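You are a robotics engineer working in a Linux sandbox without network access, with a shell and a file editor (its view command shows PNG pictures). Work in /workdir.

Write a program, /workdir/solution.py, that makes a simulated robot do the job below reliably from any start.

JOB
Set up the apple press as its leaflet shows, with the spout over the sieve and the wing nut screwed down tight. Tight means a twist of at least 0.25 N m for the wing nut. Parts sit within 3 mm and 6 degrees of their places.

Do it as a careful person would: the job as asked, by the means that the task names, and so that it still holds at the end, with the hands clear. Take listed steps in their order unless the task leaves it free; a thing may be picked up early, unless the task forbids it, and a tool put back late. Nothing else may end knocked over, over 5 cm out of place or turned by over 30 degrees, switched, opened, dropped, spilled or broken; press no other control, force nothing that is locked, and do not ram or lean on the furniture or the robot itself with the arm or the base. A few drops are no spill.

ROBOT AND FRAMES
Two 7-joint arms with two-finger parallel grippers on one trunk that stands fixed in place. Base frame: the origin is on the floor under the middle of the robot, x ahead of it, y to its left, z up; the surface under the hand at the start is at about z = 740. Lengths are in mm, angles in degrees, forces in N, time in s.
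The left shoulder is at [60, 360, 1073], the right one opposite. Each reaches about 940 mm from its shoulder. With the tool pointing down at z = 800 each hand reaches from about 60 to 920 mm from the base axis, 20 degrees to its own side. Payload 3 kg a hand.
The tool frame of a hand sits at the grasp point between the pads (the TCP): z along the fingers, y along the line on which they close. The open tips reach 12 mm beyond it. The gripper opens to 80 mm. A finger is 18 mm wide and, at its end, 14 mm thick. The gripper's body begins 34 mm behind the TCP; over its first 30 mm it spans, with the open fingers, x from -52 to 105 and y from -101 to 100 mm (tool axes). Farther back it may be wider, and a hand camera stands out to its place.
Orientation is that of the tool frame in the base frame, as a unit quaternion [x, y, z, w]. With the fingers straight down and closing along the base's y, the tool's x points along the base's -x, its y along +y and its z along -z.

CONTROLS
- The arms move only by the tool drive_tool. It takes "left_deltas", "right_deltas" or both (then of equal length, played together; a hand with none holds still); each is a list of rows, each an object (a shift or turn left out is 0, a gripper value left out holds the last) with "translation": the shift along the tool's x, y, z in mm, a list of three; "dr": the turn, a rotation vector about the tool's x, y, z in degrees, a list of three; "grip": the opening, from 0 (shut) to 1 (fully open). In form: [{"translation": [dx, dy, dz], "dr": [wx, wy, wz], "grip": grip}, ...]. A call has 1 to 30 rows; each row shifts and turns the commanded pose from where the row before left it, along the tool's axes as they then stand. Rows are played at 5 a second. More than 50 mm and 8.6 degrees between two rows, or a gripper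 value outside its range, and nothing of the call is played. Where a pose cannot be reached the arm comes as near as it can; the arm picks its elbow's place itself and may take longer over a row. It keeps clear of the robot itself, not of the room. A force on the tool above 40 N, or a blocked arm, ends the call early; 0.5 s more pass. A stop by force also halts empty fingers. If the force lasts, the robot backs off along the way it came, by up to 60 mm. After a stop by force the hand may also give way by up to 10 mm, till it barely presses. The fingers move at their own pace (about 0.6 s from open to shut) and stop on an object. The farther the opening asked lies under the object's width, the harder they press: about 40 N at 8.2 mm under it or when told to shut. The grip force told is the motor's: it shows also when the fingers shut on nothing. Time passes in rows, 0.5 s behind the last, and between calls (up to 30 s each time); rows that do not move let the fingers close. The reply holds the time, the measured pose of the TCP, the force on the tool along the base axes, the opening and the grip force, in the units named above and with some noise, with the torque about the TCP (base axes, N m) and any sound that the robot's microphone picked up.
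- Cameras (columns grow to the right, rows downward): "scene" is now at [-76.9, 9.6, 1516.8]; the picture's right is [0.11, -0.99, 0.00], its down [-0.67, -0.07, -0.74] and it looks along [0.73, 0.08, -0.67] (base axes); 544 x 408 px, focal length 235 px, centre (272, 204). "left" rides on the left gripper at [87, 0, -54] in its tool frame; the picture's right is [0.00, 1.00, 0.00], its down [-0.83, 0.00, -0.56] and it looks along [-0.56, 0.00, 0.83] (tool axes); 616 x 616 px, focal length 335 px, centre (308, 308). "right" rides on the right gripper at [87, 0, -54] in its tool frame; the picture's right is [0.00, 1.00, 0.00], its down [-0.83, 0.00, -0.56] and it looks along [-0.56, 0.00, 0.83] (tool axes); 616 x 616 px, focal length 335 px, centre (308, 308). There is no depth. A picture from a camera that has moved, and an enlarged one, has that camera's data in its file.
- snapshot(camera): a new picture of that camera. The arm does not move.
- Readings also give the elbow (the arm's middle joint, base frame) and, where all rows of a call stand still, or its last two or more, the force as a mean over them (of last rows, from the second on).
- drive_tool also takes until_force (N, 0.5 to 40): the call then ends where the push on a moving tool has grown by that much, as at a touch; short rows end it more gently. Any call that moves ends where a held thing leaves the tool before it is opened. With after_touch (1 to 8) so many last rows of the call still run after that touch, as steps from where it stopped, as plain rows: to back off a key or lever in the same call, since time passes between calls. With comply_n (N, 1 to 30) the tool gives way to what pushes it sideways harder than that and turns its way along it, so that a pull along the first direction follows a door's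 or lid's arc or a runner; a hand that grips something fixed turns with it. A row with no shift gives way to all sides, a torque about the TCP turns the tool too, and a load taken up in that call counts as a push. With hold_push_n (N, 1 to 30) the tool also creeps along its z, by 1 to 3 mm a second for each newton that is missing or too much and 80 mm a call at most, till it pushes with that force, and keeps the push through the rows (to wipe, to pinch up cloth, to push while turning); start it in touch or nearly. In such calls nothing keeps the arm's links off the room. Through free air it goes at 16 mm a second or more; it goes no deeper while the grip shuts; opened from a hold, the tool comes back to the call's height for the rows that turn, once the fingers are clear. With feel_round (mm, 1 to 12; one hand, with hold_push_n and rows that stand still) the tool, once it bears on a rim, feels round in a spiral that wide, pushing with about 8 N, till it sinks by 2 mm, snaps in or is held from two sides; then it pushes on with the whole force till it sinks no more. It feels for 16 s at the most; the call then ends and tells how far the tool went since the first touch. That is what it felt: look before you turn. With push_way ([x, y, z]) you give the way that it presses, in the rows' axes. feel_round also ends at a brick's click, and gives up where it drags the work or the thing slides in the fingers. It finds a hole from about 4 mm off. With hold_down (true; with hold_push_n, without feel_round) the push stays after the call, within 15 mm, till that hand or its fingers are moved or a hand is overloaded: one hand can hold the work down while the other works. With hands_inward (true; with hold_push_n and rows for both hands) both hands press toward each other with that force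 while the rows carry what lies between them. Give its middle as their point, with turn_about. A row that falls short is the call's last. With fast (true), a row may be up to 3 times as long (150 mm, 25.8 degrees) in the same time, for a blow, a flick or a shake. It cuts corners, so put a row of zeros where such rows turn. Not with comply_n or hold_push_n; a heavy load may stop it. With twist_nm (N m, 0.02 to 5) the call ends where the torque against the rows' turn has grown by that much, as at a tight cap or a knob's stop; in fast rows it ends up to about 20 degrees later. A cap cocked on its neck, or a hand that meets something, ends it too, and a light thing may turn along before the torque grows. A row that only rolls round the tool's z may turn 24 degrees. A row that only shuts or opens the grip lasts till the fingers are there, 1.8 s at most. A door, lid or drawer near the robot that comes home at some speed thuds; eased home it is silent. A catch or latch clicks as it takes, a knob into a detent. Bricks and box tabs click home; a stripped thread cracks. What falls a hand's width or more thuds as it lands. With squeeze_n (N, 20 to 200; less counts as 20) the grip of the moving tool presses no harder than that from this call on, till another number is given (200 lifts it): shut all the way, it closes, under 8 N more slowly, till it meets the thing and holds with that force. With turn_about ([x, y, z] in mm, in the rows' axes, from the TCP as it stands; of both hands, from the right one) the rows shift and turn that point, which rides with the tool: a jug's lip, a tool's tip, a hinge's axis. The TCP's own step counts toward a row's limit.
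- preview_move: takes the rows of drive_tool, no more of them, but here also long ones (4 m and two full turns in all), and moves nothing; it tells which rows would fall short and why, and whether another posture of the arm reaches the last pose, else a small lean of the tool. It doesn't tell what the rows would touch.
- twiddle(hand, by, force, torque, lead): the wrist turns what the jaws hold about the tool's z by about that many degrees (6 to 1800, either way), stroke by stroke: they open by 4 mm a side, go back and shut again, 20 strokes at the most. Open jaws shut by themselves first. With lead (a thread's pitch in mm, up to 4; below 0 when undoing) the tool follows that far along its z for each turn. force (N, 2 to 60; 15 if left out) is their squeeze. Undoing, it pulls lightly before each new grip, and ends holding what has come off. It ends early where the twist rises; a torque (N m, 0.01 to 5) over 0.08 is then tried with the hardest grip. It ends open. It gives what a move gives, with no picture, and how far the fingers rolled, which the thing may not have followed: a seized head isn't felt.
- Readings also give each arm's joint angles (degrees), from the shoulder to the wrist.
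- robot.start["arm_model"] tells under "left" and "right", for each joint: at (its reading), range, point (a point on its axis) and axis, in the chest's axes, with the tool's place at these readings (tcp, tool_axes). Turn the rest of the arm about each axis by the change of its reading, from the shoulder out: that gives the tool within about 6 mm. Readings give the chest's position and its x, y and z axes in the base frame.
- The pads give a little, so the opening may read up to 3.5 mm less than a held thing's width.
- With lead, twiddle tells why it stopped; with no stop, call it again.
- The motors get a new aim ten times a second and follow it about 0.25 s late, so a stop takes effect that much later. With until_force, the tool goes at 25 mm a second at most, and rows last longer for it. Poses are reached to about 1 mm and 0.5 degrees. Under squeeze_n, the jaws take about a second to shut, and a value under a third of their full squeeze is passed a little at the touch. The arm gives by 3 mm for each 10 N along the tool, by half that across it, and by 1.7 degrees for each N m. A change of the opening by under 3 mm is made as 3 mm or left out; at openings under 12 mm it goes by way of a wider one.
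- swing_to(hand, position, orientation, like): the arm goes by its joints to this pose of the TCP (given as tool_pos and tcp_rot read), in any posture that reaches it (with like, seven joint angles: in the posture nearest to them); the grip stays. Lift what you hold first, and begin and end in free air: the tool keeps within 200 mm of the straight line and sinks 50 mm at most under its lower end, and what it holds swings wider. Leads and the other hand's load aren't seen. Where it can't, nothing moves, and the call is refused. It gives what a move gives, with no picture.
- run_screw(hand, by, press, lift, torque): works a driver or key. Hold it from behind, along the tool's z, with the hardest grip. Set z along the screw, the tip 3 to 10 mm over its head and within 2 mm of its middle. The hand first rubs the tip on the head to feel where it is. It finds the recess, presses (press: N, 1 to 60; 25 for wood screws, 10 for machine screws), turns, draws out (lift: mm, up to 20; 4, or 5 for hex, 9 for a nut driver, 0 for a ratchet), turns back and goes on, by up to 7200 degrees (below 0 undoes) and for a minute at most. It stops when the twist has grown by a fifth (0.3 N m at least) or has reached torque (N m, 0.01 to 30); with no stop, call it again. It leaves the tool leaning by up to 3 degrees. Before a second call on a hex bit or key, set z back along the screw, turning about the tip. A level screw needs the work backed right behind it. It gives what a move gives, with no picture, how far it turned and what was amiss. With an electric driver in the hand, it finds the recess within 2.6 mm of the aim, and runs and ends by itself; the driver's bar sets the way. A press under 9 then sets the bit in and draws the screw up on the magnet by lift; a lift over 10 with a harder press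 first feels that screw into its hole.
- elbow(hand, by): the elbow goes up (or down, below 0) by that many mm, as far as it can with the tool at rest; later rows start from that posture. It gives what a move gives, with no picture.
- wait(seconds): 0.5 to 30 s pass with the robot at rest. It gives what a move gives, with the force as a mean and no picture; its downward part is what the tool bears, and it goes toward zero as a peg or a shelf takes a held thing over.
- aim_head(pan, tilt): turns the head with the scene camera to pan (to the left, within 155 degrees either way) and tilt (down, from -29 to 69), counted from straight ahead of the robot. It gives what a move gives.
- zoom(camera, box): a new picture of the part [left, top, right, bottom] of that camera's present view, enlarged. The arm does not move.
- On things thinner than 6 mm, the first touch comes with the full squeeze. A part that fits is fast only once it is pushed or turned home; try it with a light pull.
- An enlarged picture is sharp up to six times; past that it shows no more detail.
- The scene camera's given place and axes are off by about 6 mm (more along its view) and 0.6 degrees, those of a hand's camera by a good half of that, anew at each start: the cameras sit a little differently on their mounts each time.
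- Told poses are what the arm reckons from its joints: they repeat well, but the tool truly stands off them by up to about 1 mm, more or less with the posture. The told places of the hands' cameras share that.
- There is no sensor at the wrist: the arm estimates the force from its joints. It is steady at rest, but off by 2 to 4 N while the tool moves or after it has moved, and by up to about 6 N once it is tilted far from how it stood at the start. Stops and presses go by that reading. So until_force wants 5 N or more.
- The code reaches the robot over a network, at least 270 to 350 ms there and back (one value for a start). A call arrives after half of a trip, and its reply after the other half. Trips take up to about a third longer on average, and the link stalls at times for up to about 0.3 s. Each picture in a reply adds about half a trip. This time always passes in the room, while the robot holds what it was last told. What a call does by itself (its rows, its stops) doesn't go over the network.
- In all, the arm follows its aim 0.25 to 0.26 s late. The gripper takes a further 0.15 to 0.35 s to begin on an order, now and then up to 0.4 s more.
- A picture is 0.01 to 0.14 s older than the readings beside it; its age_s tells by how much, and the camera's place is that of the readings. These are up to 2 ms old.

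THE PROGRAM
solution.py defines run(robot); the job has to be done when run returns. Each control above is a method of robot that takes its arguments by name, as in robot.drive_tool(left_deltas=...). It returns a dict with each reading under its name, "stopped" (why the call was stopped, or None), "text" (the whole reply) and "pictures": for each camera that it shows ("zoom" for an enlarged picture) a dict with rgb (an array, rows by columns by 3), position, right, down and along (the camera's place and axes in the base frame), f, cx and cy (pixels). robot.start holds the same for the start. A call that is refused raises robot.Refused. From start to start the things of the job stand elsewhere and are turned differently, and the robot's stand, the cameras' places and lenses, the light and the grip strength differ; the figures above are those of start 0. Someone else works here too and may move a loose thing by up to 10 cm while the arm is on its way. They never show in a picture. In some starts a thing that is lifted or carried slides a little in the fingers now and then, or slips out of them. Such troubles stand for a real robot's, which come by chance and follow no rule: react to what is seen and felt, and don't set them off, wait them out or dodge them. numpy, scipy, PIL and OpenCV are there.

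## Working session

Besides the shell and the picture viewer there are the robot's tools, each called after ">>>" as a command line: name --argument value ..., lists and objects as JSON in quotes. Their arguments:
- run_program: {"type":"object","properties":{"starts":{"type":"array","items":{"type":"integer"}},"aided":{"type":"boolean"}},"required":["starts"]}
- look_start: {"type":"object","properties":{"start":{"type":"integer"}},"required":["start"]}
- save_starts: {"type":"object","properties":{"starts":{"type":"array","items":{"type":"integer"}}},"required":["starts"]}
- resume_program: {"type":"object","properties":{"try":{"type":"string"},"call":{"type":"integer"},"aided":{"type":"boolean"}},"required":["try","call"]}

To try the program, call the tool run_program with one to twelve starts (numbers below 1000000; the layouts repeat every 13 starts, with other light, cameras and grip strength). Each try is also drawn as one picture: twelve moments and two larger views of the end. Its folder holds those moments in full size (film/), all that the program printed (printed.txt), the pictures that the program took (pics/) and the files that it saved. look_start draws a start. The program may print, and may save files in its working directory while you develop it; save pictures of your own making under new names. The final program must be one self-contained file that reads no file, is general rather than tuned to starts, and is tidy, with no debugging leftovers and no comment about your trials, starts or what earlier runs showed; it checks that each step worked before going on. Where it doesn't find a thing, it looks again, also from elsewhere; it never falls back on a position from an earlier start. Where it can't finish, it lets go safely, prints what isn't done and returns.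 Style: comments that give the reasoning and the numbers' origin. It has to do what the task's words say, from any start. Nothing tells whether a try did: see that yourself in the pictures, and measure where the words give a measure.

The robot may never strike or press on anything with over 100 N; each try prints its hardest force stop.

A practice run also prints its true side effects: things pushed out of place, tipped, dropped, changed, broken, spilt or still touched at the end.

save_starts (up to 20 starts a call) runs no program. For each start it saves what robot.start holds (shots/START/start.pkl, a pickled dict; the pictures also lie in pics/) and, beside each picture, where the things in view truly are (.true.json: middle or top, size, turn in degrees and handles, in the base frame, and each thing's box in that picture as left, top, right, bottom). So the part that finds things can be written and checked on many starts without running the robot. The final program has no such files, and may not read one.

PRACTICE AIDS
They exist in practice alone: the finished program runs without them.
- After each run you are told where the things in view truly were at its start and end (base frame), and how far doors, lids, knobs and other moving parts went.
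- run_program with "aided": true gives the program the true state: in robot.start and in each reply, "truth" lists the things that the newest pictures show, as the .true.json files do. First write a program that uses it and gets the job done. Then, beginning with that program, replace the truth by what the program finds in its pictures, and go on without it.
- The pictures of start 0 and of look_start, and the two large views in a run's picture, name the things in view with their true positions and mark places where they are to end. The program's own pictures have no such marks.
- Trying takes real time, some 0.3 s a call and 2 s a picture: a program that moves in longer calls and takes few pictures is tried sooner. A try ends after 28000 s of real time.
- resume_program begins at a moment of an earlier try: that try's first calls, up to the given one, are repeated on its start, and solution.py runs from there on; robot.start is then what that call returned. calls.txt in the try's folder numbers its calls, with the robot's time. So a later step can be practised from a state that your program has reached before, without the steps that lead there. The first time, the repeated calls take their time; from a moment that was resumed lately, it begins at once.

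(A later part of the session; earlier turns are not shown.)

```bash
cd /workdir && cat src/f_plan.py
```

```text
# ======================================================================================
# Grasps, the leaflet's steps, and the choice of hand, grasp and route.
# ======================================================================================
# `pose` is the tool's in the part's frame, `gap` the air beside each open finger.  The hand comes straight down,
# but for the last `back`, which it goes along its fingers.  With no width, the shut fingers are on the part or `beside` it.
Grasp = namedtuple("Grasp", "pose width gap cost back beside", defaults=[0.0, False])


def backed(T, back, lift=0.0):
    return raised(T @ shift(z=-back), lift)


def pinch(x, y, tips, angle, lean, width, cost=0.0, gap=5.0, floor=3.0):
    """A grasp from above with the pads' middle over (x, y) and the fingertips at the height `tips`, but their
    corners not under `floor`.  The camera is toward `angle`, and the hand leans away from it."""
    T = turn((angle - 180) * EZ) @ turn(lean * EY) @ DOWN
    tips = max(tips, floor + 8.75 * abs(T[2, 0]))  # a finger is 17.5 wide and reaches 12 beyond the TCP
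    T[:3, 3] = x - 3 * T[0, 2], y - 3 * T[1, 2], tips - 12 * T[2, 2]
    return Grasp(T, width, gap, cost + (lean / 60) ** 2)


def opening_for(grasp):
    return min(grasp.width + 2 * grasp.gap, FULL_OPENING)


def grasps_of(kind):
    """The ways to hold a part.  Beside the spindle only some leave room for the gripper's body (202 long, 38 thick):
    the planner finds out which.  Costly ones hold less well and serve to bring a part within reach."""
    leans, both = (-40, -30, -15, 0, 15, 25, 35, 45), (0, 180)
    if kind is BEAKER:
        return [pinch(0, 0, 35, 0, lean, 56) for lean in leans]
    if kind is SIEVE:  # by the collar, above the beaker's rim
        return [pinch(0, 0, 19.5, 0, lean, 58) for lean in leans]
    if kind is PLATE:
        return [pinch(0, 0, 0, 0, lean, 30, floor=9) for lean in leans]
    if kind is CAGE:  # by the wall; the body has to lean past the spindle and still clear the rim
        return [pinch(58.8, side * -2, 69, side * 90, lean, 8, gap=7) for side in (1, -1) for lean in (42, 48)]
    if kind is PAN:  # by the rim between the lugs; by the spout, its weight may turn it between the pads
        return [pinch(*arc(75.3, at, at, 1)[0], 0, at + side, lean, 3.3, gap=6, floor=6)
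                for at in (70, 90, 110, 160, 180, 200, 250, 270, 290) for side in (90, -90) for lean in (0, 25, 40, 47)]
    if kind is BAG:  # from the flat side to the round one, or else by a tip, with one finger in the notch
        return ([pinch(x, 25.7, 0, angle, lean, 48, 0.01 * abs(x), floor=58)
                 for x in (-27, -23, 23, 27) for angle in both for lean in leans] +
                [pinch(x, y, 54, side * 90, side * lean, 41.5, 3.0, gap=3.9)
                 for x in (-31.7, 31.7) for side in (1, -1) for lean, y in ((15, -5), (28, -5.5), (42, -6))])
    if kind is BOARD:  # by the batten, across or end to end
        return ([pinch(x, 29.25, 0, angle, lean, 16, 0.01 * abs(x), floor=16.5)
                 for x in (-24, 0, 24) for angle in both for lean in leans] +
                [pinch(0, 29.25, 0, angle, lean, 68, 0.2, floor=16.5) for angle in (90, -90) for lean in leans])
    if kind is BLOCK:
        return [pinch(x, 0, 0, 0, lean, 20, 0.01 * abs(x), gap=4.5) for x in (-32, -26, 0, 26, 32) for lean in leans]
    # The nut lies on its side.  A wing is taken from its sloping lower edge to the corner opposite (19.4 degrees
    # off the axis), which leaves the hole free.
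    lying = [pinch(side * 30.7, 7.15, 6.5, angle + side * 19.4, lean, 27) for side in (1, -1) for angle in both for lean in leans]
    return [grasp._replace(pose=inv(NUT.rest) @ grasp.pose) for grasp in lying]


def spare_grasps_of(kind):
    """Grasps from all sides, for a part that has fallen over."""
    def all_round(point, axis, width, gap=4.0):
        closing = pose_of([np.roll(axis, -1), axis, np.roll(axis, 1)], point)
        return [Grasp(closing @ turn(angle * EY) @ turn(roll * EZ) @ shift(z=-3), width, gap, 1.0, 45.0)
                for angle in range(0, 360, 15) for roll in ((0, 180) if kind.period else (0,))]

    lines = {
        BEAKER.name: [((0, 0, z), EY, 56) for z in (15, 25, 35)],
        SIEVE.name: [((0, 0, 22), EY, 58), ((0, 0, 3), EY, 47)],
        PAN.name: [((89, 0, z), EY, 24) for z in (7, 15)] + [((x, y, 14), axis, 3.3, 6.0) for x, y, axis in
                                                             ((0, 75.3, EY), (0, -75.3, EY), (-75.3, 0, EX))],
        CAGE.name: [((58.8, 0, z), EX, 8) for z in (6, 74)],
        BAG.name: [((x, 25.7, z), EY, 48) for x in (-25, 25) for z in (14, 36, 58)] +
                  [((0, y, 36), EZ, 72) for y in (22, 38)],
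        BOARD.name: [((x, 25, 7), EY, 48) for x in (-25, 25)] + [((x, y, 7), EZ, 14) for x, y in ((-44, 10), (0, 48), (44, 10))] +
                    [((x, 29.25, 25), EY, 16) for x in (-24, 24)] + [((0, y, 25.7), EX, 68) for y in (21, 37.5)],
        BLOCK.name: [((x, 0, 10), axis, 20) for x in (0, 32) for axis in (EY, EZ)],
        PLATE.name: [((0, 0, 2.5), EY, 76, 2.0), ((0, 0, 14), EY, 30), ((28, 0, 3), EZ, 6)],
        NUT.name: [((0, 0, z), EY, 30) for z in (12, 22)] + [((x, 0, 27), EY, 7.2) for x in (-31, 31)] +
                  [((0, 0, -2), EX, 30), ((0, 0, 15), EZ, 30)],
    }
    return [grasp for line in lines[kind.name] for grasp in all_round(*line)]


def presses_at(tops, pose):
    """The shut fingers just over these points, to shove a part at this pose where no grasp fits."""
    leans = [(0, 0), *itertools.product((20, 32, 44), (0, -30, 30, -60, 60, 180)), (20, 90), (20, -90), (32, 150), (32, -150)]
    presses = []
    for top, angle, (lean, roll) in itertools.product(tops, range(0, 360, 15), leans):
        T = turn(angle * EZ) @ turn(lean * EY) @ DOWN @ turn(roll * EZ)
        lowest = np.r_[-np.sign(T[2, :2].round(6)) * (8.75, 14), 12]  # the fingertips' face, edge or corner that touches
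        T[:3, 3] = top + 2 * EZ - apply(T, lowest)
        presses.append(Grasp(inv(pose) @ T, 0, 0, (lean / 60) ** 2 + abs(roll) / 60))
    return presses


# The leaflet's steps, part by part.  `place` is in the stand's frame; the heights add up from the parts' sizes.  `entry`
# is how far above its place a part is still clear of what it has to go into, `over` of everything.  A bag ends 8 below
# the cage's rim, where no finger fits, and so slides the last `drop` by itself.  The nut slips 9 onto the spindle
# before its thread takes.
Step = namedtuple("Step", "kind place entry over drop")
STEPS = (
    Step(BEAKER, shift(RING_X, 0, 18), 11, 70, 0),
    Step(SIEVE, shift(RING_X, 0, 49.7), 23, 55, 0),
    Step(PAN, flat_pose(0, 0, 80, 180), 192, 215, 0),
    Step(CAGE, shift(z=83.3), 25, 212, 0),
    *(Step(BAG, flat_pose(0, 0, 83.3, yaw), 86, 212, 25) for yaw in (90, -90)),
    *(Step(BOARD, flat_pose(0, 0, 155.2, yaw), 20, 140, 0) for yaw in (90, -90)),
    *(Step(BLOCK, shift(0, y, 187.2), 8, 108, 0) for y in (23, -23)),
    *(Step(BLOCK, flat_pose(x, 0, 207.2, 90), 8, 88, 0) for x in (23, -23)),
    Step(PLATE, shift(z=227.2), 44, 68, 0),
    Step(NUT, shift(z=257), 15, 39, 0),
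)
LOOK_HEIGHT = 90.0  # from so far above its grasp, the hand's camera has a whole part in view
HOVER = 45.0  # from so far above the table, a carried part is lowered by touch
BACK_OFF = 50.0  # a hand that points sideways leaves a part backward, by so much


class Thing:
    def __init__(self, kind, pose=None):
        self.kind, self.pose = kind, pose

    @property
    def points(self):
        return apply(self.pose, self.kind.shape.skin)

    @property
    def middle(self):
        return apply(self.pose, self.kind.shape.middle)

    @property
    def fallen(self):
        return slant(self.kind, self.pose) > FALLEN


def over_table(T, boxes):
    """How high each of these boxes, in the frame T, is above the table."""
    return (boxes * T[2, :3]).min(1).sum(1) + T[2, 3] - TABLE_Z


class Room:
    """What is in the way, as points, and the cells of the table top."""

    def __init__(self, points, top=None):
        self.points, self.tree, self.top = points, cKDTree(points), top

    @cached_property
    def edge_map(self):
        inside = ndimage.distance_transform_edt(np.pad(self.top, 1))[1:-1, 1:-1]
        return CELL * (inside - ndimage.distance_transform_edt(~self.top))

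    def inside_edge(self, points):
        """How far inside the table's edge the points are."""
        cells = (points[:, :2] - (AREA[0][0], AREA[1][0])) / CELL
        return ndimage.map_coordinates(self.edge_map, cells.T, order=1, mode="nearest")

    def around_hand(self, T, opening):
        """The air (mm) around the fingers and around the rest of the gripper."""
        boxes = hand_boxes(opening)
        near = self.points[self.tree.query_ball_point(apply(T, (15, 0, -50)), 175)]
        local = apply(inv(T), near)[:, None]
        air = norm(np.maximum(np.maximum(boxes[:, 0] - local, local - boxes[:, 1]), 0)).min(0, initial=60.0)
        air = np.minimum(air, over_table(T, boxes))
        return air[6:].min(), air[:6].min()

    def air_on_way(self, T, grasp, lift):
        """The least air around the fingers and the gripper on the way to this grasp at T from `lift` above,
        or None if it is too little."""
        way = [backed(T, back) for back in np.arange(0, grasp.back, 10)]
        way += [backed(T, grasp.back, height) for height in [h for h in (0, 12, 30, 55, 85, 120, 160) if h < lift] + [lift]]
        fingers, body = np.inf, np.inf
        for pose in way:
            fingers, body = np.minimum((fingers, body), self.around_hand(pose, opening_for(grasp)))
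            if fingers < 0.8 or body < 3:
                return None
        return fingers, body

    def around_arm(self, arm, q):
        middles, radii = arm.spheres(q)
        return (np.minimum(self.tree.query(middles)[0], middles[..., 2] - TABLE_Z) - radii).min(1)

    def around_points(self, points):
        return min(self.tree.query(points, distance_upper_bound=60)[0].min(), points[:, 2].min() - TABLE_Z)


def clear_of(kind, grasps):
    """Those grasps with which the hand can come straight down on a resting part without touching it."""
    rest = raised(kind.rest, TABLE_Z)
    room = Room(apply(rest, kind.shape.skin))
    return [grasp for grasp in grasps if room.air_on_way(rest @ grasp.pose, grasp, LOOK_HEIGHT)]


GRASPS = {kind.name: clear_of(kind, grasps_of(kind)) for kind in PARTS}
# The hold in a bag's notch is too shallow to pull on.
ALL_GRASPS = {kind.name: [grasp for grasp in GRASPS[kind.name] if grasp.cost < 3] + spare_grasps_of(kind) for kind in PARTS}
PRESSES = {BLOCK.name: presses_at([(0, 0, 20), (32, 0, 20)], BLOCK.rest),
           BOARD.name: presses_at([(0, 29.25, 32), (-40, 12, 14), (40, 12, 14), (0, 46, 14)], BOARD.rest),
           NUT.name: presses_at([(0, 0, 30)], NUT.rest),
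           BAG.name: presses_at([(0, 34, 72)], BAG.rest)}
# To slide the cage, its wall is taken square to the middle, or it would swivel as the pads close; if need be, above the bags.
RIM_HOLDS = [pinch(58.8, side * -0.4, tips, side * 90, lean, 8, cost, gap=7)
             for tips, cost in ((69, 0.0), (80, 3.0)) for side in (1, -1) for lean in (44, 48)]


def turns_of(kind, pose):
    """The poses, turned about its own axis, at which a part looks and serves as at this one."""
    if kind is NUT:
        angles = np.arange(0, 360, 15) if np.array_equal(pose[2, :3].round(3), EZ) else [0]
    else:
        angles = np.arange(0, 360, kind.period or 15)
    return [pose @ turn(angle * EZ) for angle in angles]


def rate_grasps(arm, grasps, poses, lift, room):
    """For each grasp: the least cost of having the hand on a part at one of these poses, and up to `lift` above it
    (inf if it can't be had), and the pose at which that cost is met."""
    tools = np.array(poses)[None] @ np.array([grasp.pose for grasp in grasps])[:, None]
    above = raised(tools @ np.array([shift(z=-grasp.back) for grasp in grasps])[:, None], lift)
    costs = np.full(tools.shape[:2], np.inf)
    # The lower the hand is, the less it can lean before the gripper's body lies on the table.
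    likely = tools[..., 2, 2] < np.interp(tools[..., 2, 3] - TABLE_Z, (30, 150), (-0.49, 0.3))
    likely &= (norm(tools[..., :2, 3] - arm.shoulder[:2]) < 930) & (arm.sign * tools[..., 1, 3] > -280)  # off the other hand
    if likely.any():
        stages = [tools[likely], above[likely]]
        if stages[0][:, 2, 2].max() > -0.49:
            stages.append(stages[1] @ shift(z=-BACK_OFF))
        q, strain = arm.chain.postures(np.concatenate(stages))
        low, high = np.split(q, len(stages))[:2]
        air = np.min([room.around_arm(arm, low + wrap(high - low) * part) for part in (0, 0.5, 1)], 0)
        cramp = np.where(air < arm.margin, np.inf, 2 * np.maximum(0, 1 - air / 50) ** 2)
        costs[likely] = strain.reshape(len(stages), -1).max(0) + cramp
    best, best_pose = np.full(len(grasps), np.inf), [poses[0]] * len(grasps)
    for i, grasp in enumerate(grasps):
        for j in np.argsort(costs[i]):
            if costs[i, j] >= best[i]:
                break
            air = room.air_on_way(tools[i, j], grasp, lift)
            cost = costs[i, j] + max(0, 1 - air[0] / 3) ** 2 + 2 * max(0, 1 - air[1] / 16) ** 2 if air else np.inf
            if cost < best[i]:
                best[i], best_pose[i] = cost, poses[j]
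    return best, best_pose


def sweep(A, B, laps=0, bow=(0.0, 0.0, 0.0)):
    """Poses from A to B, a row apart, off the straight line by `bow` in the middle.
    What turns about the vertical does so the short way round, plus `laps`."""
    quaternion = Rotation.from_matrix((B @ inv(A))[:3, :3]).as_quat()
    twist = wrap(2 * np.degrees(np.arctan2(quaternion[2], quaternion[3]))) + 360 * laps
    swing, move, bow = rotvec_of(turn(-twist * EZ) @ B @ inv(A)), B[:3, 3] - A[:3, 3], np.array(bow)
    count = int(max(np.hypot(twist, norm(swing)) / 7.9, np.hypot(norm(move), np.pi * norm(bow)) / 40)) + 1
    poses = []
    for part in np.arange(1, count + 1) / count:
        T = turn(part * twist * EZ) @ turn(part * swing) @ A
        T[:3, 3] = A[:3, 3] + part * move + np.sin(np.pi * part) * bow
        poses.append(T)
    return poses


def find_route(arm, start, q7, goal, opening, room, load=None):
    """Poses that take the hand up, across and down to the goal, or None.  `load` are the points of a held part in
    the tool's frame."""
    def air_at(T):
        return min(*room.around_hand(T, opening), np.inf if load is None else room.around_points(apply(T, load)))

    def roomy(T, ends):
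        """The way across keeps 22 mm of air, since the arm lags and cuts corners; toward a tighter end, down to 8."""
        return air_at(T) > min(22, *(max(8, air - 1) + 0.15 * norm(difference(T, end) * (1, 1, 1, 2, 2, 2)) for end, air in ends))

    def cost(way):
        """Low and short ways come first, and those from which a load that slips would stay on the table."""
        height, bow = way
        risk = 0.0
        if load is not None:
            parts, (a, b) = np.linspace(0, 1, 9)[:, None], (apply(T, load.mean(0)) for T in (start, goal))
            inside = room.inside_edge(a + parts * (b - a) + np.sin(np.pi * parts) * bow)
            risk = np.maximum(np.minimum(120, inside[0] + parts[:, 0] * (inside[-1] - inside[0])) - inside, 0).max()
        return height + 0.6 * norm(bow) + bow[2] / 4 + 8 * risk

    heights = {max(TABLE_Z + z, min(start[2, 3], goal[2, 3])) for z in (0, 95, 130, 190, 260, 330, 400)}
    # A bow toward the shoulder gets round the spindle and keeps a leaning hand within reach; one upward gets over it.
    inward = unit((arm.shoulder - (start + goal)[:3, 3] / 2) * (1, 1, 0))
    aside = unit(np.cross(EZ, goal[:3, 3] - start[:3, 3]))
    bows = [pull * inward + hump * EZ for pull in (0, 130, 260) for hump in (0, 90)] + [by * aside for by in (-160, -80, 80, 160)]
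    for height, bow in sorted(itertools.product(heights, bows), key=cost):
        A, B = (raised(T, max(0.0, height - T[2, 3])) for T in (start, goal))
        ends = [(T, air_at(T)) for T in (A, B)]
        for laps in (0, -1, 1) if min(air for _, air in ends) > 8 else ():
            up, across, down = sweep(start, A), sweep(A, B, laps, bow), sweep(B, goal)
            if not all(roomy(T, ends) for T in across) or not all(min(room.around_hand(T, opening)) > 0.5 for T in down):
                continue
            way = up + across + down
            q, strain = arm.chain.postures(np.array(way))
            q[:, 6] = np.unwrap(np.r_[q7, q[:, 6]], period=360)[1:]
            if q[len(up):, 6].min() < arm.chain.low[6] + 6 or q[len(up):, 6].max() > arm.chain.high[6] - 6:
                continue
            smooth = np.abs(np.diff(q, axis=0)).max() < 40
            if smooth and np.isfinite(strain[len(up):]).all() and room.around_arm(arm, q[len(up):]).min() > arm.margin - 5:
                return way
            break
    return None
```

```bash
cd /workdir && sed -n 1,520p src/g_job.py
```

```text
# ======================================================================================
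# The job, in three layers: moving and looking, planning, and handling.
# ======================================================================================
def aim(target, bearing, elevation, distance, flipped=False):
    """The tool's pose at which its camera looks at the target along this bearing, and down by this elevation.
    With the fingers straight down, the camera looks down by 55.8 degrees."""
    if flipped:
        T = turn((bearing + 180) * EZ) @ turn((180 - elevation - 55.8) * EY) @ DOWN
    else:
        T = turn(bearing * EZ) @ turn((elevation - 55.8) * EY) @ DOWN
    camera = T @ CAMERA
    return shift(*(np.array(target) - camera[:3, 2] * distance - camera[:3, 3])) @ T


def table_views(arm):
    """Two looks at the arm's half of the table from the robot's side, and two from straight above its far part."""
    s = arm.sign
    return [aim((700, s * 420, TABLE_Z), 0, 75, 450), aim((700, s * 120, TABLE_Z), -s * 15, 75, 450),
            aim((800, s * 100, TABLE_Z), s * 20, 90, 450, True), aim((830, s * 400, TABLE_Z), s * 20, 90, 450, True)]


Shot = namedtuple("Shot", "picture tool opening")
Move = namedtuple("Move", "cost arm thing grasp source goal")  # source, goal: the part's pose before and after
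NUT_SEAT = 247.2  # the plate's top above the table
TOUCH = 7.0  # N; the force reading wanders by up to 4
SEEN = 0.45  # a thing is there if this share of its edges is found
DOUBTFUL = 12.0  # a move that costs more may well fail, or leave the thing no easier to take
HANDY_REACH, HANDY_AIR = 600.0, 70.0  # a hand works best so far from its shoulder, and with so much air around a thing
BAG_TILT = 50.0  # a bag that is held by its ends can be brought so near to upright before the gripper's body is down


def by_its_ends(thing, grasp):
    return thing.kind is BAG and abs(grasp.pose[2, 1]) > 0.9


def passing(step, place):
    """Where a part comes down over its place: one with a notch keeps 5 mm further off the spindle's tip."""
    return place @ shift(y=5) if step.kind in (BAG, BOARD) else place


class Scene:
    """What is known of the table, and the moves that keep it known."""

    def __init__(self, robot):
        self.link = Link(robot)
        self.arms = [Arm(self.link, side) for side in ("left", "right")]
        self.things, self.built = [], []  # built: the parts in their places, in the order of the steps
        self.stand = self.top = None
        self.clutter = np.zeros((1, 3))

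    def press(self):
        """The parts of the finished press."""
        return [Thing(step.kind, self.stand.pose @ step.place) for step in STEPS]

    def room(self, without=None, finished=False):
        """What is in the way; if asked, with the finished press."""
        things = self.things + (self.press() if finished else [])
        return Room(np.vstack([self.clutter] + [t.points for t in things if t is not without and t.pose is not None]), self.top)

    def known(self):
        return [(t.kind.shape, t.pose) for t in self.things if t.pose is not None]

    def near(self, pose, without=None):
        """The things that may hide something at this pose."""
        return [(t.kind.shape, t.pose) for t in self.things
                if t is not without and t.pose is not None and norm(t.pose[:2, 3] - pose[:2, 3]) < 250]

    def loose(self):
        return [t for t in self.things if t is not self.stand and t not in self.built]

    def travel(self, arm, goal, opening=None):
        for other in self.arms:
            if other is not arm and norm(difference(other.home, other.pose)) > 10:
                self.follow_route(other, other.home)
        self.follow_route(arm, goal, opening)

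    def route(self, arm, goal, opening=None):
        load = apply(arm.grip, arm.held.kind.shape.skin[::4]) if arm.held else None
        return find_route(arm, arm.pose, arm.reading("joint angles")[6], goal, max(opening or 0, arm.opening),
                          self.room(arm.held), load)

    def may_meet_spindle(self, T):
        """Whether a hand at T, which spans 120 to each side, could meet the stand if that had been moved by 100."""
        return bool(self.stand and norm((T - self.stand.pose)[:2, 3]) < 220
                    and over_table(T, hand_boxes(FULL_OPENING)).min() < TIP_Z + 10)

    def follow_route(self, arm, goal, opening=None):
        """Goes briskly, but gently with a load, and by touch where an empty hand comes down beside the press."""
        way = self.route(arm, goal, opening)
        if way is None:
            raise Trouble(f"the {arm.side} hand has no free way")
        for wary, leg in itertools.groupby(way, lambda T: not arm.held and self.may_meet_spindle(T)):
            options = {"until_force": 3 * TOUCH} if wary else {}
            stopped = arm.drive(list(leg), 25 if arm.held else 45, opening=opening, rest=1, **options)
            if stopped:
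                raise Trouble(f"the {arm.side} hand was stopped on its way: {stopped}")
        if norm(difference(goal, arm.pose)) > 12:
            raise Trouble(f"the {arm.side} hand fell short")
        if goal is arm.home and not arm.held and arm.drift > 15:
            arm.regain_posture()
        elif goal[2, 3] > TABLE_Z + TIP_Z:
            arm.raise_elbow()

    def shoot(self, arm, points=None):
        """A picture by the hand's camera, enlarged to these points if there are any."""
        if points is None:
            picture = self.link.call("snapshot", camera=arm.side)["pictures"][arm.side]
        else:
            lens = self.link.robot.start["pictures"][arm.side]
            local = apply(inv(arm.pose @ arm.mount), points)
            pixels = local[:, :2] / local[:, 2:] * lens["f"] + (lens["cx"], lens["cy"])
            size = len(lens["rgb"])
            side = int(np.clip(np.ptp(pixels, axis=0).max() + 40, size / 4, size))
            left, top = np.clip((pixels.min(0) + pixels.max(0) - side) / 2, 0, size - side).astype(int).tolist()
            picture = self.link.call("zoom", camera=arm.side, box=[left, top, left + side, top + side])["pictures"]["zoom"]
        camera = pose_of([picture["right"], picture["down"], picture["along"]], picture["position"])
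        return Shot(picture, camera @ inv(CAMERA), arm.opening)

    @staticmethod
    def view_of(arm, shot):
        return hand_view(shot.picture, shift(*arm.offset) @ shot.tool, arm.mount, shot.opening)

    def look(self, arm):
        return self.view_of(arm, self.shoot(arm))

    def visit(self, arm, poses, points=None):
        """Yields a shot from each of these poses that the hand can get to."""
        for pose in poses:
            try:
                self.travel(arm, pose)
            except Trouble:
                continue
            if points is not None:
                self.link.call("wait", seconds=0.5)  # an enlarged picture would show the arm still settling
            yield self.shoot(arm, points)

    def overview(self):
        return [self.view_of(arm, shot) for arm in self.arms for shot in self.visit(arm, table_views(arm))]

    def still_there(self, thing, views):
        others = [(shape, pose) for shape, pose in self.known() if pose is not thing.pose]
        good = best_views(thing.kind, thing.pose, views, others)[:3]
        return fit(thing.kind.shape, thing.pose, good, (2, 2, 1, 0.5, 0.5, 2), others)[1] > SEEN

    def survey(self):
        """Finds the stand, calibrates both hand cameras on it, and finds the parts and what else is in the way."""
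        for arm in self.arms:
            arm.drive([raised(arm.pose, arm.home[2, 3] - arm.pose[2, 3]), arm.home])
        # A good calibration finds four fifths of the edges.  With fewer, the stand may have been moved meanwhile.
        for aside, enough in ((0, 0.75), (-25, 0.7), (-50, 0.6), (-75, 0.5)):
            shots = [(arm, shot) for arm in self.arms
                     for shot in self.visit(arm, shift(aside, aside * arm.sign) @ table_views(arm))]
            views = [self.view_of(*shot) for shot in shots]
            found = detect(STAND, views, table_map(views), [], 1, together=1, rise=5)
            if found:
                self.stand = Thing(STAND, flat_pose(*found[0][:2, 3], TABLE_Z, yaw_of(found[0])))
                self.things = [self.stand] + [Thing(kind) for kind in PARTS for _ in range(kind.count)]
                if all(self.calibrate(arm, [shot for taker, shot in shots if taker is arm], enough) for arm in self.arms[::-1]):
                    break
        else:
            raise Trouble("the stand was not found, or not seen well enough to calibrate the cameras on it")
        views = [self.view_of(*shot) for shot in shots]
        self.top = table_map(views)
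        for kind in PARTS:
            poses = detect(kind, views, self.within_reach(), self.known(), kind.count)
            for thing, pose in zip([t for t in self.things if t.kind is kind], poses):
                thing.pose = pose
        self.clutter = clutter(views, self.top, self.known())

    def calibrate(self, arm, wide_shots, enough):
        """Looks at the stand from four sides.  A camera that is off its told place would see it move.
        Returns whether enough of the stand's edges were found."""
        middle = apply(self.stand.pose, (-30, 0, 60))
        poses = [aim(middle, arm.sign * bearing, elevation, distance)
                 for bearing, elevation, distance in ((40, 70, 360), (-20, 56, 380), (-90, 60, 380), (-140, 80, 360))]
        shots, offsets = list(wide_shots), []
        for shot in self.visit(arm, poses, self.stand.points):
            shots.append(shot)
            offsets.append(arm.pose[:3, 3] - shot.tool[:3, 3])
        arm.offset = np.mean(offsets or [arm.offset], 0)
        mount, arm.stand, share = calibrate([(self.view_of(arm, shot), shift(*arm.offset) @ shot.tool)
                                             for shot in shots], self.stand.pose)
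        if share > enough:
            arm.mount, self.stand.pose = mount, arm.stand
        return share > enough

    def within_reach(self):
        """The cells of the table on which a part may lie: the arms reach 940."""
        far = np.min([norm(grid(*AREA) - arm.shoulder[:2]) for arm in self.arms], 0)
        return self.top & (far < 960).reshape(self.top.shape)

    def look_around(self, spot, points=None):
        """The nearer arm, and up to four of its views of a spot from different sides, enlarged to the points if any."""
        target = np.r_[spot[:2], TABLE_Z + (120 if norm(spot[:2] - self.stand.pose[:2, 3]) < 120 else 30)]
        arm = min(self.arms, key=lambda a: norm(a.shoulder - target))
        bearing = heading(target - arm.shoulder)
        sides = [(-65, 62), (0, 62), (65, 62), (0, 90), (35, 50), (-35, 50), (0, 45)]
        poses = [aim(target, bearing + aside, elevation, 370, elevation == 90) for aside, elevation in sides]
        return arm, [self.view_of(arm, shot) for shot in itertools.islice(self.visit(arm, poses, points), 4)]

    def find_at(self, kind, spot, views, last_seen):
        """Looks for a part in views of a spot: as it was last seen, resting nearby, in its place, then lying anyhow.
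        Returns its pose, or None."""
        known, nearby = self.known(), self.top & (norm(grid(*AREA) - spot[:2]) < 200).reshape(self.top.shape)
        guesses = ([] if last_seen is None else [last_seen]) + detect(kind, views, nearby, known, 1)
        guesses += [t.pose for t in self.press()[len(self.built):][:1] if t.kind is kind and norm((t.middle - spot)[:2]) < 150]
        found = [(None, 0.0)] + [settle(kind, T, views, known) for T in guesses]
        # Up to half of a model's edges meet some edge by chance, so the search widens unless clearly more are found.
        for tilts, enough in (((0, 22.5), 0.7), (np.arange(45, 181, 22.5), 0.6)):
            if max(merit for _, merit in found) < enough:
                found.append(find_fallen(kind, views, spot, known, tilts))
        pose, merit = max(found, key=lambda entry: entry[1])
        return pose if merit > SEEN else None

    def confirm(self, thing, pose):
        """Checks a find in enlarged views, which also tell a thing from its like turned over: by the edges found, less
        those missed.  Returns the arm that saw it, or None."""
        kind, known, guess = thing.kind, self.known(), Thing(thing.kind, pose)
        arm, views = self.look_around(guess.middle, guess.middle + 1.4 * (guess.points - guess.middle))
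        found = [settle(kind, T, views, known) for T in spun(kind, pose, [0 * EX, 180 * pose[:3, 0], 180 * pose[:3, 1]]) if views]
        found = [(edge_count(kind.shape, T, views) * (merit - SEEN), T) for T, merit in found if merit > SEEN]
        thing.pose = max(found, key=lambda entry: entry[0], default=(0, None))[1]
        return arm if found else None

    def search(self, thing):
        """Looks for a part where it was last seen, then wherever its colour shows.  Returns the arm that saw it."""
        spots, tried = [] if thing.pose is None else [thing.middle], []
        last_seen, thing.pose = thing.pose, None  # it is no longer in the way there
        for wide in (False, True):
            if wide:
                likely = likely_places(thing.kind, self.overview(), self.within_reach(), self.known(), 3)
                spots = [apply(T, thing.kind.shape.middle) for T in likely] + [self.stand.middle]
            for spot in spots:
                if all(norm((spot - other)[:2]) > 60 for other in tried):
                    tried.append(spot)
                    views = self.look_around(spot)[1]
                    pose = self.find_at(thing.kind, spot, views, None if wide else last_seen) if len(views) > 1 else None
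                    arm = pose is not None and self.confirm(thing, pose)
                    if arm:
                        return arm
        raise Trouble(f"a {thing.kind.name} was not found")


class Planner(Scene):
    """Chooses hands, grasps and moves.  A cost of 1 is about that of a strained posture or a narrow gap."""

    def __init__(self, robot):
        super().__init__(robot)
        self.mishaps = Counter()  # by arm and grasp

    @contextmanager
    def supposing(self, things):
        """Lets plans be made as if only these things were there."""
        real, self.things = self.things, things
        try:
            yield
        finally:
            self.things = real

    def over_stand(self, thing):
        """Whether a loose part lies where the press is built."""
        local = apply(inv(self.stand.pose), thing.points)
        return ((local[:, 2] > 17) & ((norm(local[:, :2]) < 85) | (norm(local[:, :2] - (RING_X, 0)) < 45))).any()

    def lift_for(self, thing):
        """How far a part has to go straight up: over the spindle's tip, if it lies on the press."""
        if norm((thing.middle - self.stand.pose[:3, 3])[:2]) > 70:
            return LOOK_HEIGHT
        return max(LOOK_HEIGHT, TABLE_Z + TIP_Z + 25 - thing.points[:, 2].min())
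< truncated lines 270-289 >
...  def cheapest(moves):
        return min((m for m in moves if m and np.isfinite(m.cost)), key=lambda m: m.cost, default=None)

    @staticmethod
    def best_few(moves, number=5):
        return sorted((m for m in moves if np.isfinite(m.cost)), key=lambda m: m.cost + m.grasp.cost)[:number]

    def free_spots(self, thing, arms, elsewhere):
        """Places on the table with room for a thing, the handiest for these arms first."""
        radius = norm((thing.kind.shape.skin - thing.kind.shape.middle)[:, :2]).max()
        cells, room = grid(*AREA), self.room(None if elsewhere else thing, finished=True)
        air, inside = cKDTree(room.points[:, :2]).query(cells)[0] - radius, room.inside_edge(cells) - radius
        cost = sum(np.abs(norm(cells - arm.shoulder[:2]) - HANDY_REACH) for arm in arms)
        cost += 3 * np.maximum(0, HANDY_AIR - air) + 3 * np.maximum(0, 90 - inside)  # and well away from the table's edge
        cost[(air < 14) | (inside < 15)] = np.inf
        spots = []
        while len(spots) < 4 and np.isfinite(cost.min()):
            spots.append(cells[cost.argmin()])
            cost[norm(cells - spots[-1]) < 90] = np.inf
        return spots

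    @staticmethod
    def landings(kind, attitude, spots):
        """The poses in which a thing, held in this attitude and turned about the vertical, touches the table at the spots."""
        down = shift(*-apply(attitude, kind.shape.middle)[:2], -apply(attitude, kind.shape.skin)[:, 2].min()) @ attitude
        return [flat_pose(*spot, TABLE_Z, yaw) @ down for spot in spots for yaw in range(0, 360, 30)]

    def plan_detour(self, starts, ends):
        """The cheapest move to a spot on the table from which the part can be brought to one of the ends."""
        moves = []
        for first, second in itertools.product(self.arms, self.arms):
            before, after = (self.best_few([m for m in some if m.arm is arm]) for some, arm in ((starts, first), (ends, second)))
            if not before or not after:
                continue
            thing = before[0].thing
            before, room = [m for m in before if m.thing is thing], self.room(thing)
            least = sum(m[0].cost + m[0].grasp.cost for m in (before, after))
            for pose in self.landings(thing.kind, thing.kind.rest, self.free_spots(thing, (first, second), False)):
                if moves and self.cheapest(moves).cost < least + 1.0:
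                    break
                there = self.cheapest(self.joined(
                    before, self.rate(first, thing, [m.grasp for m in before], [pose], LOOK_HEIGHT, room)))
                on = there and self.cheapest(self.joined(
                    self.rate(second, thing, [m.grasp for m in after], turns_of(thing.kind, pose), LOOK_HEIGHT, room), after))
                if on:
                    moves.append(there._replace(cost=there.cost + on.cost))
        return self.cheapest(moves)

    def plan_landing(self, start):
        """The move on from this start to a free spot.  What the hand can't turn upright it sets down tilted,
        so that it tips the rest of the way, or at least comes to lie better for the next try."""
        arm, thing, kind = start.arm, start.thing, start.thing.kind
        spots, room, now = self.free_spots(thing, [arm], True), self.room(thing), slant(kind, start.source)
        if by_its_ends(thing, start.grasp):
            # It is set on the edge of its bottom, and the hand needs room to go on from there: see stand_up.
            poses = [T for T in self.landings(BAG, turn(-np.sign(start.grasp.pose[1, 2]) * BAG_TILT * EX), spots)
                     if room.air_on_way(shift(*-90 * T[:2, 2]) @ T @ start.grasp.pose, start.grasp, LOOK_HEIGHT)]
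            return poses and self.cheapest(self.joined([start], self.rate(arm, thing, [start.grasp], poses, LOOK_HEIGHT, room)))
        attitudes = [kind.rest, start.source]
        if now > FALLEN:
            closing = unit((start.source @ start.grasp.pose)[:3, 1] * (1, 1, 0))
            attitudes += [turn(angle * closing) @ start.source for angle in span(130, 10)]
            attitudes += [turn((x, y, 0)) @ kind.rest for tilt in range(10, 51, 8) for x, y in arc(tilt)]
        for fall in (0, 30)[:1 + (kind is PLATE)] if spots else ():  # let go from higher up, the hand can lean further
            options = []
            for attitude in attitudes:
                tool = raised(self.landings(kind, attitude, spots[:1])[0], fall) @ start.grasp.pose
                if over_table(tool, hand_boxes(opening_for(start.grasp))).min() > 1:
                    final = toppled(kind, attitude)
                    if slant(kind, final) < max(now - FALLEN, FALLEN):
                        options.append((slant(kind, final) / 5 + tilt_of(final @ inv(attitude)) / 10 + fall / 10, attitude))
            for cost, attitude in sorted(options, key=lambda option: option[0])[:10]:
                poses = raised(self.landings(kind, attitude, spots), fall)
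                move = self.cheapest(self.joined([start], self.rate(arm, thing, [start.grasp], poses, LOOK_HEIGHT, room)))
                if move:
                    return move._replace(cost=move.cost + cost)
        return None

    def pushing_starts(self, arm, thing, way):
        """The best holds from which to push a thing this way.  It may veer off or tip, so these cost more than a drag."""
        points, centre = thing.points, thing.points.mean(0)
        behind = centre + way * (((points - centre) @ way).min() - 20)
        behind[2] = max(TABLE_Z + 3, points[:, 2].max() - 34)  # the gripper's body, 46 behind the tips, passes over it
        pushes = [press._replace(beside=True) for press in presses_at([behind], thing.pose)]
        return [m._replace(cost=m.cost + 6)
                for m in self.best_few(self.rate(arm, thing, pushes, [thing.pose], LOOK_HEIGHT, self.room()))]

    def dragging_starts(self, arm, thing):
        """The best holds from which to drag a thing by its top.  What is tall or has fallen over may tip, roll or jam under
        the fingers.  It is dragged so as a last resort, over the near end of its foot, as when its far side is out of reach."""
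        if thing.kind in (BLOCK, BOARD, NUT) and not thing.fallen:
            return self.best_few(self.departures(arm, thing, PRESSES))
        points, z = thing.points, thing.points[:, 2]
        foot, top = points[z < z.min() + 1.5], points[z > z.max() - 1.5]
        far = norm((foot - arm.shoulder)[:, :2])
        presses = presses_at([top[norm((top - foot[far < far.min() + 22].mean(0))[:, :2]).argmin()]], thing.pose)
        return [m._replace(cost=m.cost + DOUBTFUL)
                for m in self.best_few(self.rate(arm, thing, presses, [thing.pose], LOOK_HEIGHT, self.room()))]

    @staticmethod
    def free_lengths(points, way, room):
        """How far a thing can slide this way, drawing away from its neighbours and staying on the table."""
        lengths, brink = [], min(30, room.inside_edge(points).min())
        for length in (50, 100, 150):
            gone = np.linspace(0, length, 11)
            air = np.array([room.tree.query(points + way * by)[0].min() for by in gone])
            if (air > np.minimum(8, air[0] - 1.5 + 0.15 * gone)).all() and room.inside_edge(points + way * length).min() >= brink:
                lengths.append(length)
        return lengths

    def plan_drag(self, thing):
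        """The cheapest straight drag or push after which a hand can take the thing, or else has it plainly handier."""
        moves, room, finished = [], self.room(thing), self.room(thing, finished=True)
        points, grasps = thing.points[::3], (ALL_GRASPS if thing.fallen else GRASPS)[thing.kind.name]
        if points[:, 2].min() > TABLE_Z + 4:
            return None

        def bother(moved):
            off_reach = min(abs(norm((moved.mean(0) - arm.shoulder)[:2]) - HANDY_REACH) for arm in self.arms)
            return off_reach + 3 * max(0, HANDY_AIR - finished.tree.query(moved)[0].min())

        drags = [m for arm in self.arms for m in self.dragging_starts(arm, thing)]
        for way in np.c_[arc(1.0, count=20), np.zeros(20)]:
            lengths = self.free_lengths(points, way, room)
            starts = drags + [m for arm in self.arms if lengths for m in self.pushing_starts(arm, thing, way)]
            for length in lengths:
                poses = [shift(*way * length * part) for part in (0.33, 0.67, 1)]
                move = next((m for m in self.best_few(starts, 20) if all(
                    self.cheapest(self.rate(m.arm, thing, [m.grasp], [T @ m.source], LOOK_HEIGHT, room)) for T in poses)), None)
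                if move:
                    goal, gain = poses[-1] @ move.source, bother(points) - bother(points + way * length)
                    after = min(m.cost + m.grasp.cost for arm in self.arms
                                for m in self.rate(arm, thing, grasps, turns_of(thing.kind, goal), LOOK_HEIGHT, finished))
                    after = min(after, 30 - gain / 50 if gain > 25 else np.inf)
                    moves.append(move._replace(cost=move.cost + after + length / 100, goal=goal))
        return self.cheapest(moves)

    def plan_tipping(self, thing):
        """A board that lies aslant on its batten offers no hold.  A short drag on its top edge tips it the other way."""
        points = thing.points
        top = points[points[:, 2] > points[:, 2].max() - 2].mean(0)
        presses = [Grasp(inv(thing.pose) @ flat_pose(*top + 15 * EZ, yaw) @ DOWN, 0, 0, 0) for yaw in range(0, 360, 30)]
        room = self.room()
        move = self.cheapest(m for arm in self.arms for m in self.rate(arm, thing, presses, [thing.pose], LOOK_HEIGHT, room))
        pull = 22 * unit((top - points.mean(0)) * (1, 1, 0))  # past its balance, which is 13 away
        return move and move._replace(goal=shift(*pull) @ move.source)

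    def handiest_starts(self, thing):
        table = GRASPS if lean_of(thing.kind, thing.pose) < 10 else ALL_GRASPS
        return [m for arm in self.arms for m in self.best_few(self.departures(arm, thing, table), 16)]

    def plan_turning(self, start):
        """The move on from this start that leaves a fallen thing lying as it does, but so that it can be righted."""
        arm, thing, room = start.arm, start.thing, self.room(start.thing)
        ends = [self.rate(arm, thing, [start.grasp], [pose], LOOK_HEIGHT, room)[0]
                for pose in self.landings(thing.kind, start.source, self.free_spots(thing, [arm], False)[:1])]
        for move in self.best_few(self.joined([start] * len(ends), ends), 12):
            moved = Thing(thing.kind, move.goal)
            with self.supposing([moved if t is thing else t for t in self.things]):
                if any(map(self.plan_landing, self.handiest_starts(moved))):
                    return move
        return None

    def plan_aside(self, thing):
        """The cheapest move of a thing to somewhere handier, by any means."""
        starts = self.handiest_starts(thing)
        move = self.cheapest(map(self.plan_landing, starts))
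        if not move and starts and thing.fallen:
            move = self.plan_turning(self.cheapest(starts))
        if not move and thing.kind is BOARD and 110 < tilt_of(thing.pose) < 165:
            move = self.plan_tipping(thing)
        return move or self.plan_drag(thing)

    def plan_freeing(self, thing):
        """Like plan_aside; but rather than a doubtful move of the thing, one of a neighbour that is in the way to it."""
        move = self.plan_aside(thing)
        cost = move.cost if move else np.inf
        for other in sorted(self.loose(), key=lambda t: norm(t.middle - thing.middle))[1:5] if cost > DOUBTFUL else ():
            with self.supposing([t for t in self.things if t is not other]):
                freed = self.plan_aside(thing)
            clearing = freed and freed.cost < cost - 5 and self.plan_aside(other)
            if clearing:
                return clearing
        return move

    def plan_fetch(self):
        """An early move of a part that the hands could hardly get at past the press when its turn has come."""
        for thing in self.loose():
            last = max(k for k, step in enumerate(STEPS) if step.kind is thing.kind)
            with self.supposing([self.stand, thing] + self.press()[:last]):
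                later = min(m.cost + m.grasp.cost for arm in self.arms for m in self.departures(arm, thing))
                drag = np.isinf(later) and self.plan_drag(thing)
            if np.isinf(later) and not (drag and drag.cost < DOUBTFUL):
                move = self.plan_freeing(thing)
            else:
                move = self.plan_aside(thing) if later > 4 else None
                move = move if move and move.cost < min(later - 1, DOUBTFUL) else None
            if move:
                return move
        return None

    def plan_truing(self, thing, cage, way):
        """The move that shifts the cage, or a bag in it, this way.  The cage's wall does the pushing; but it would turn
        a bag that has to go along its flat side, which is therefore dragged by its top."""
        along, across = np.abs(way @ thing.pose[:3, :2])
        if thing.kind is BAG and along > max(across, 1.8):
            move = self.cheapest(m for arm in self.arms for m in self.departures(arm, thing, PRESSES))
            return move and move._replace(goal=shift(*way + 2 * unit(way)) @ move.source)  # the bag leans, the arm gives
        square = [T for T in turns_of(CAGE, cage.pose) if abs(T[:3, 0] @ unit(way)) > 0.75]  # or the cage would swivel
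        return self.cheapest(self.best_few(
            m for arm in self.arms for m in self.rate(arm, cage, RIM_HOLDS, square, self.lift_for(cage), self.room()))[:1])

    def plan_step(self, step):
        """The next move toward this step, and whether it ends in the step's place."""
        things = [t for t in self.loose() if t.kind is step.kind]
        strays = sorted(filter(self.over_stand, self.loose()), key=lambda t: -t.points[:, 2].max())
        if len(strays) > 1 or strays and strays[0] not in things:
            return self.plan_freeing(strays[0]), False
        fetch = not strays and step.kind is PAN and self.plan_fetch()
        if fetch:
            return fetch, False
        things, starts, ends, direct = strays or things, [], [], []
        # A nut that has landed on its hub is already the way up that the spindle wants.
        table = ALL_GRASPS if step.kind is NUT and tilt_of(things[0].pose) < FALLEN else GRASPS
        ready = [t for t in things if table is ALL_GRASPS or not t.fallen]
        for arm in self.arms:
            arrivals = self.arrivals(arm, things[0], step, table[step.kind.name])
            ends += arrivals
            for thing in ready:
                departures = self.departures(arm, thing, table)
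                starts += departures
                direct += self.joined(departures, arrivals)
```

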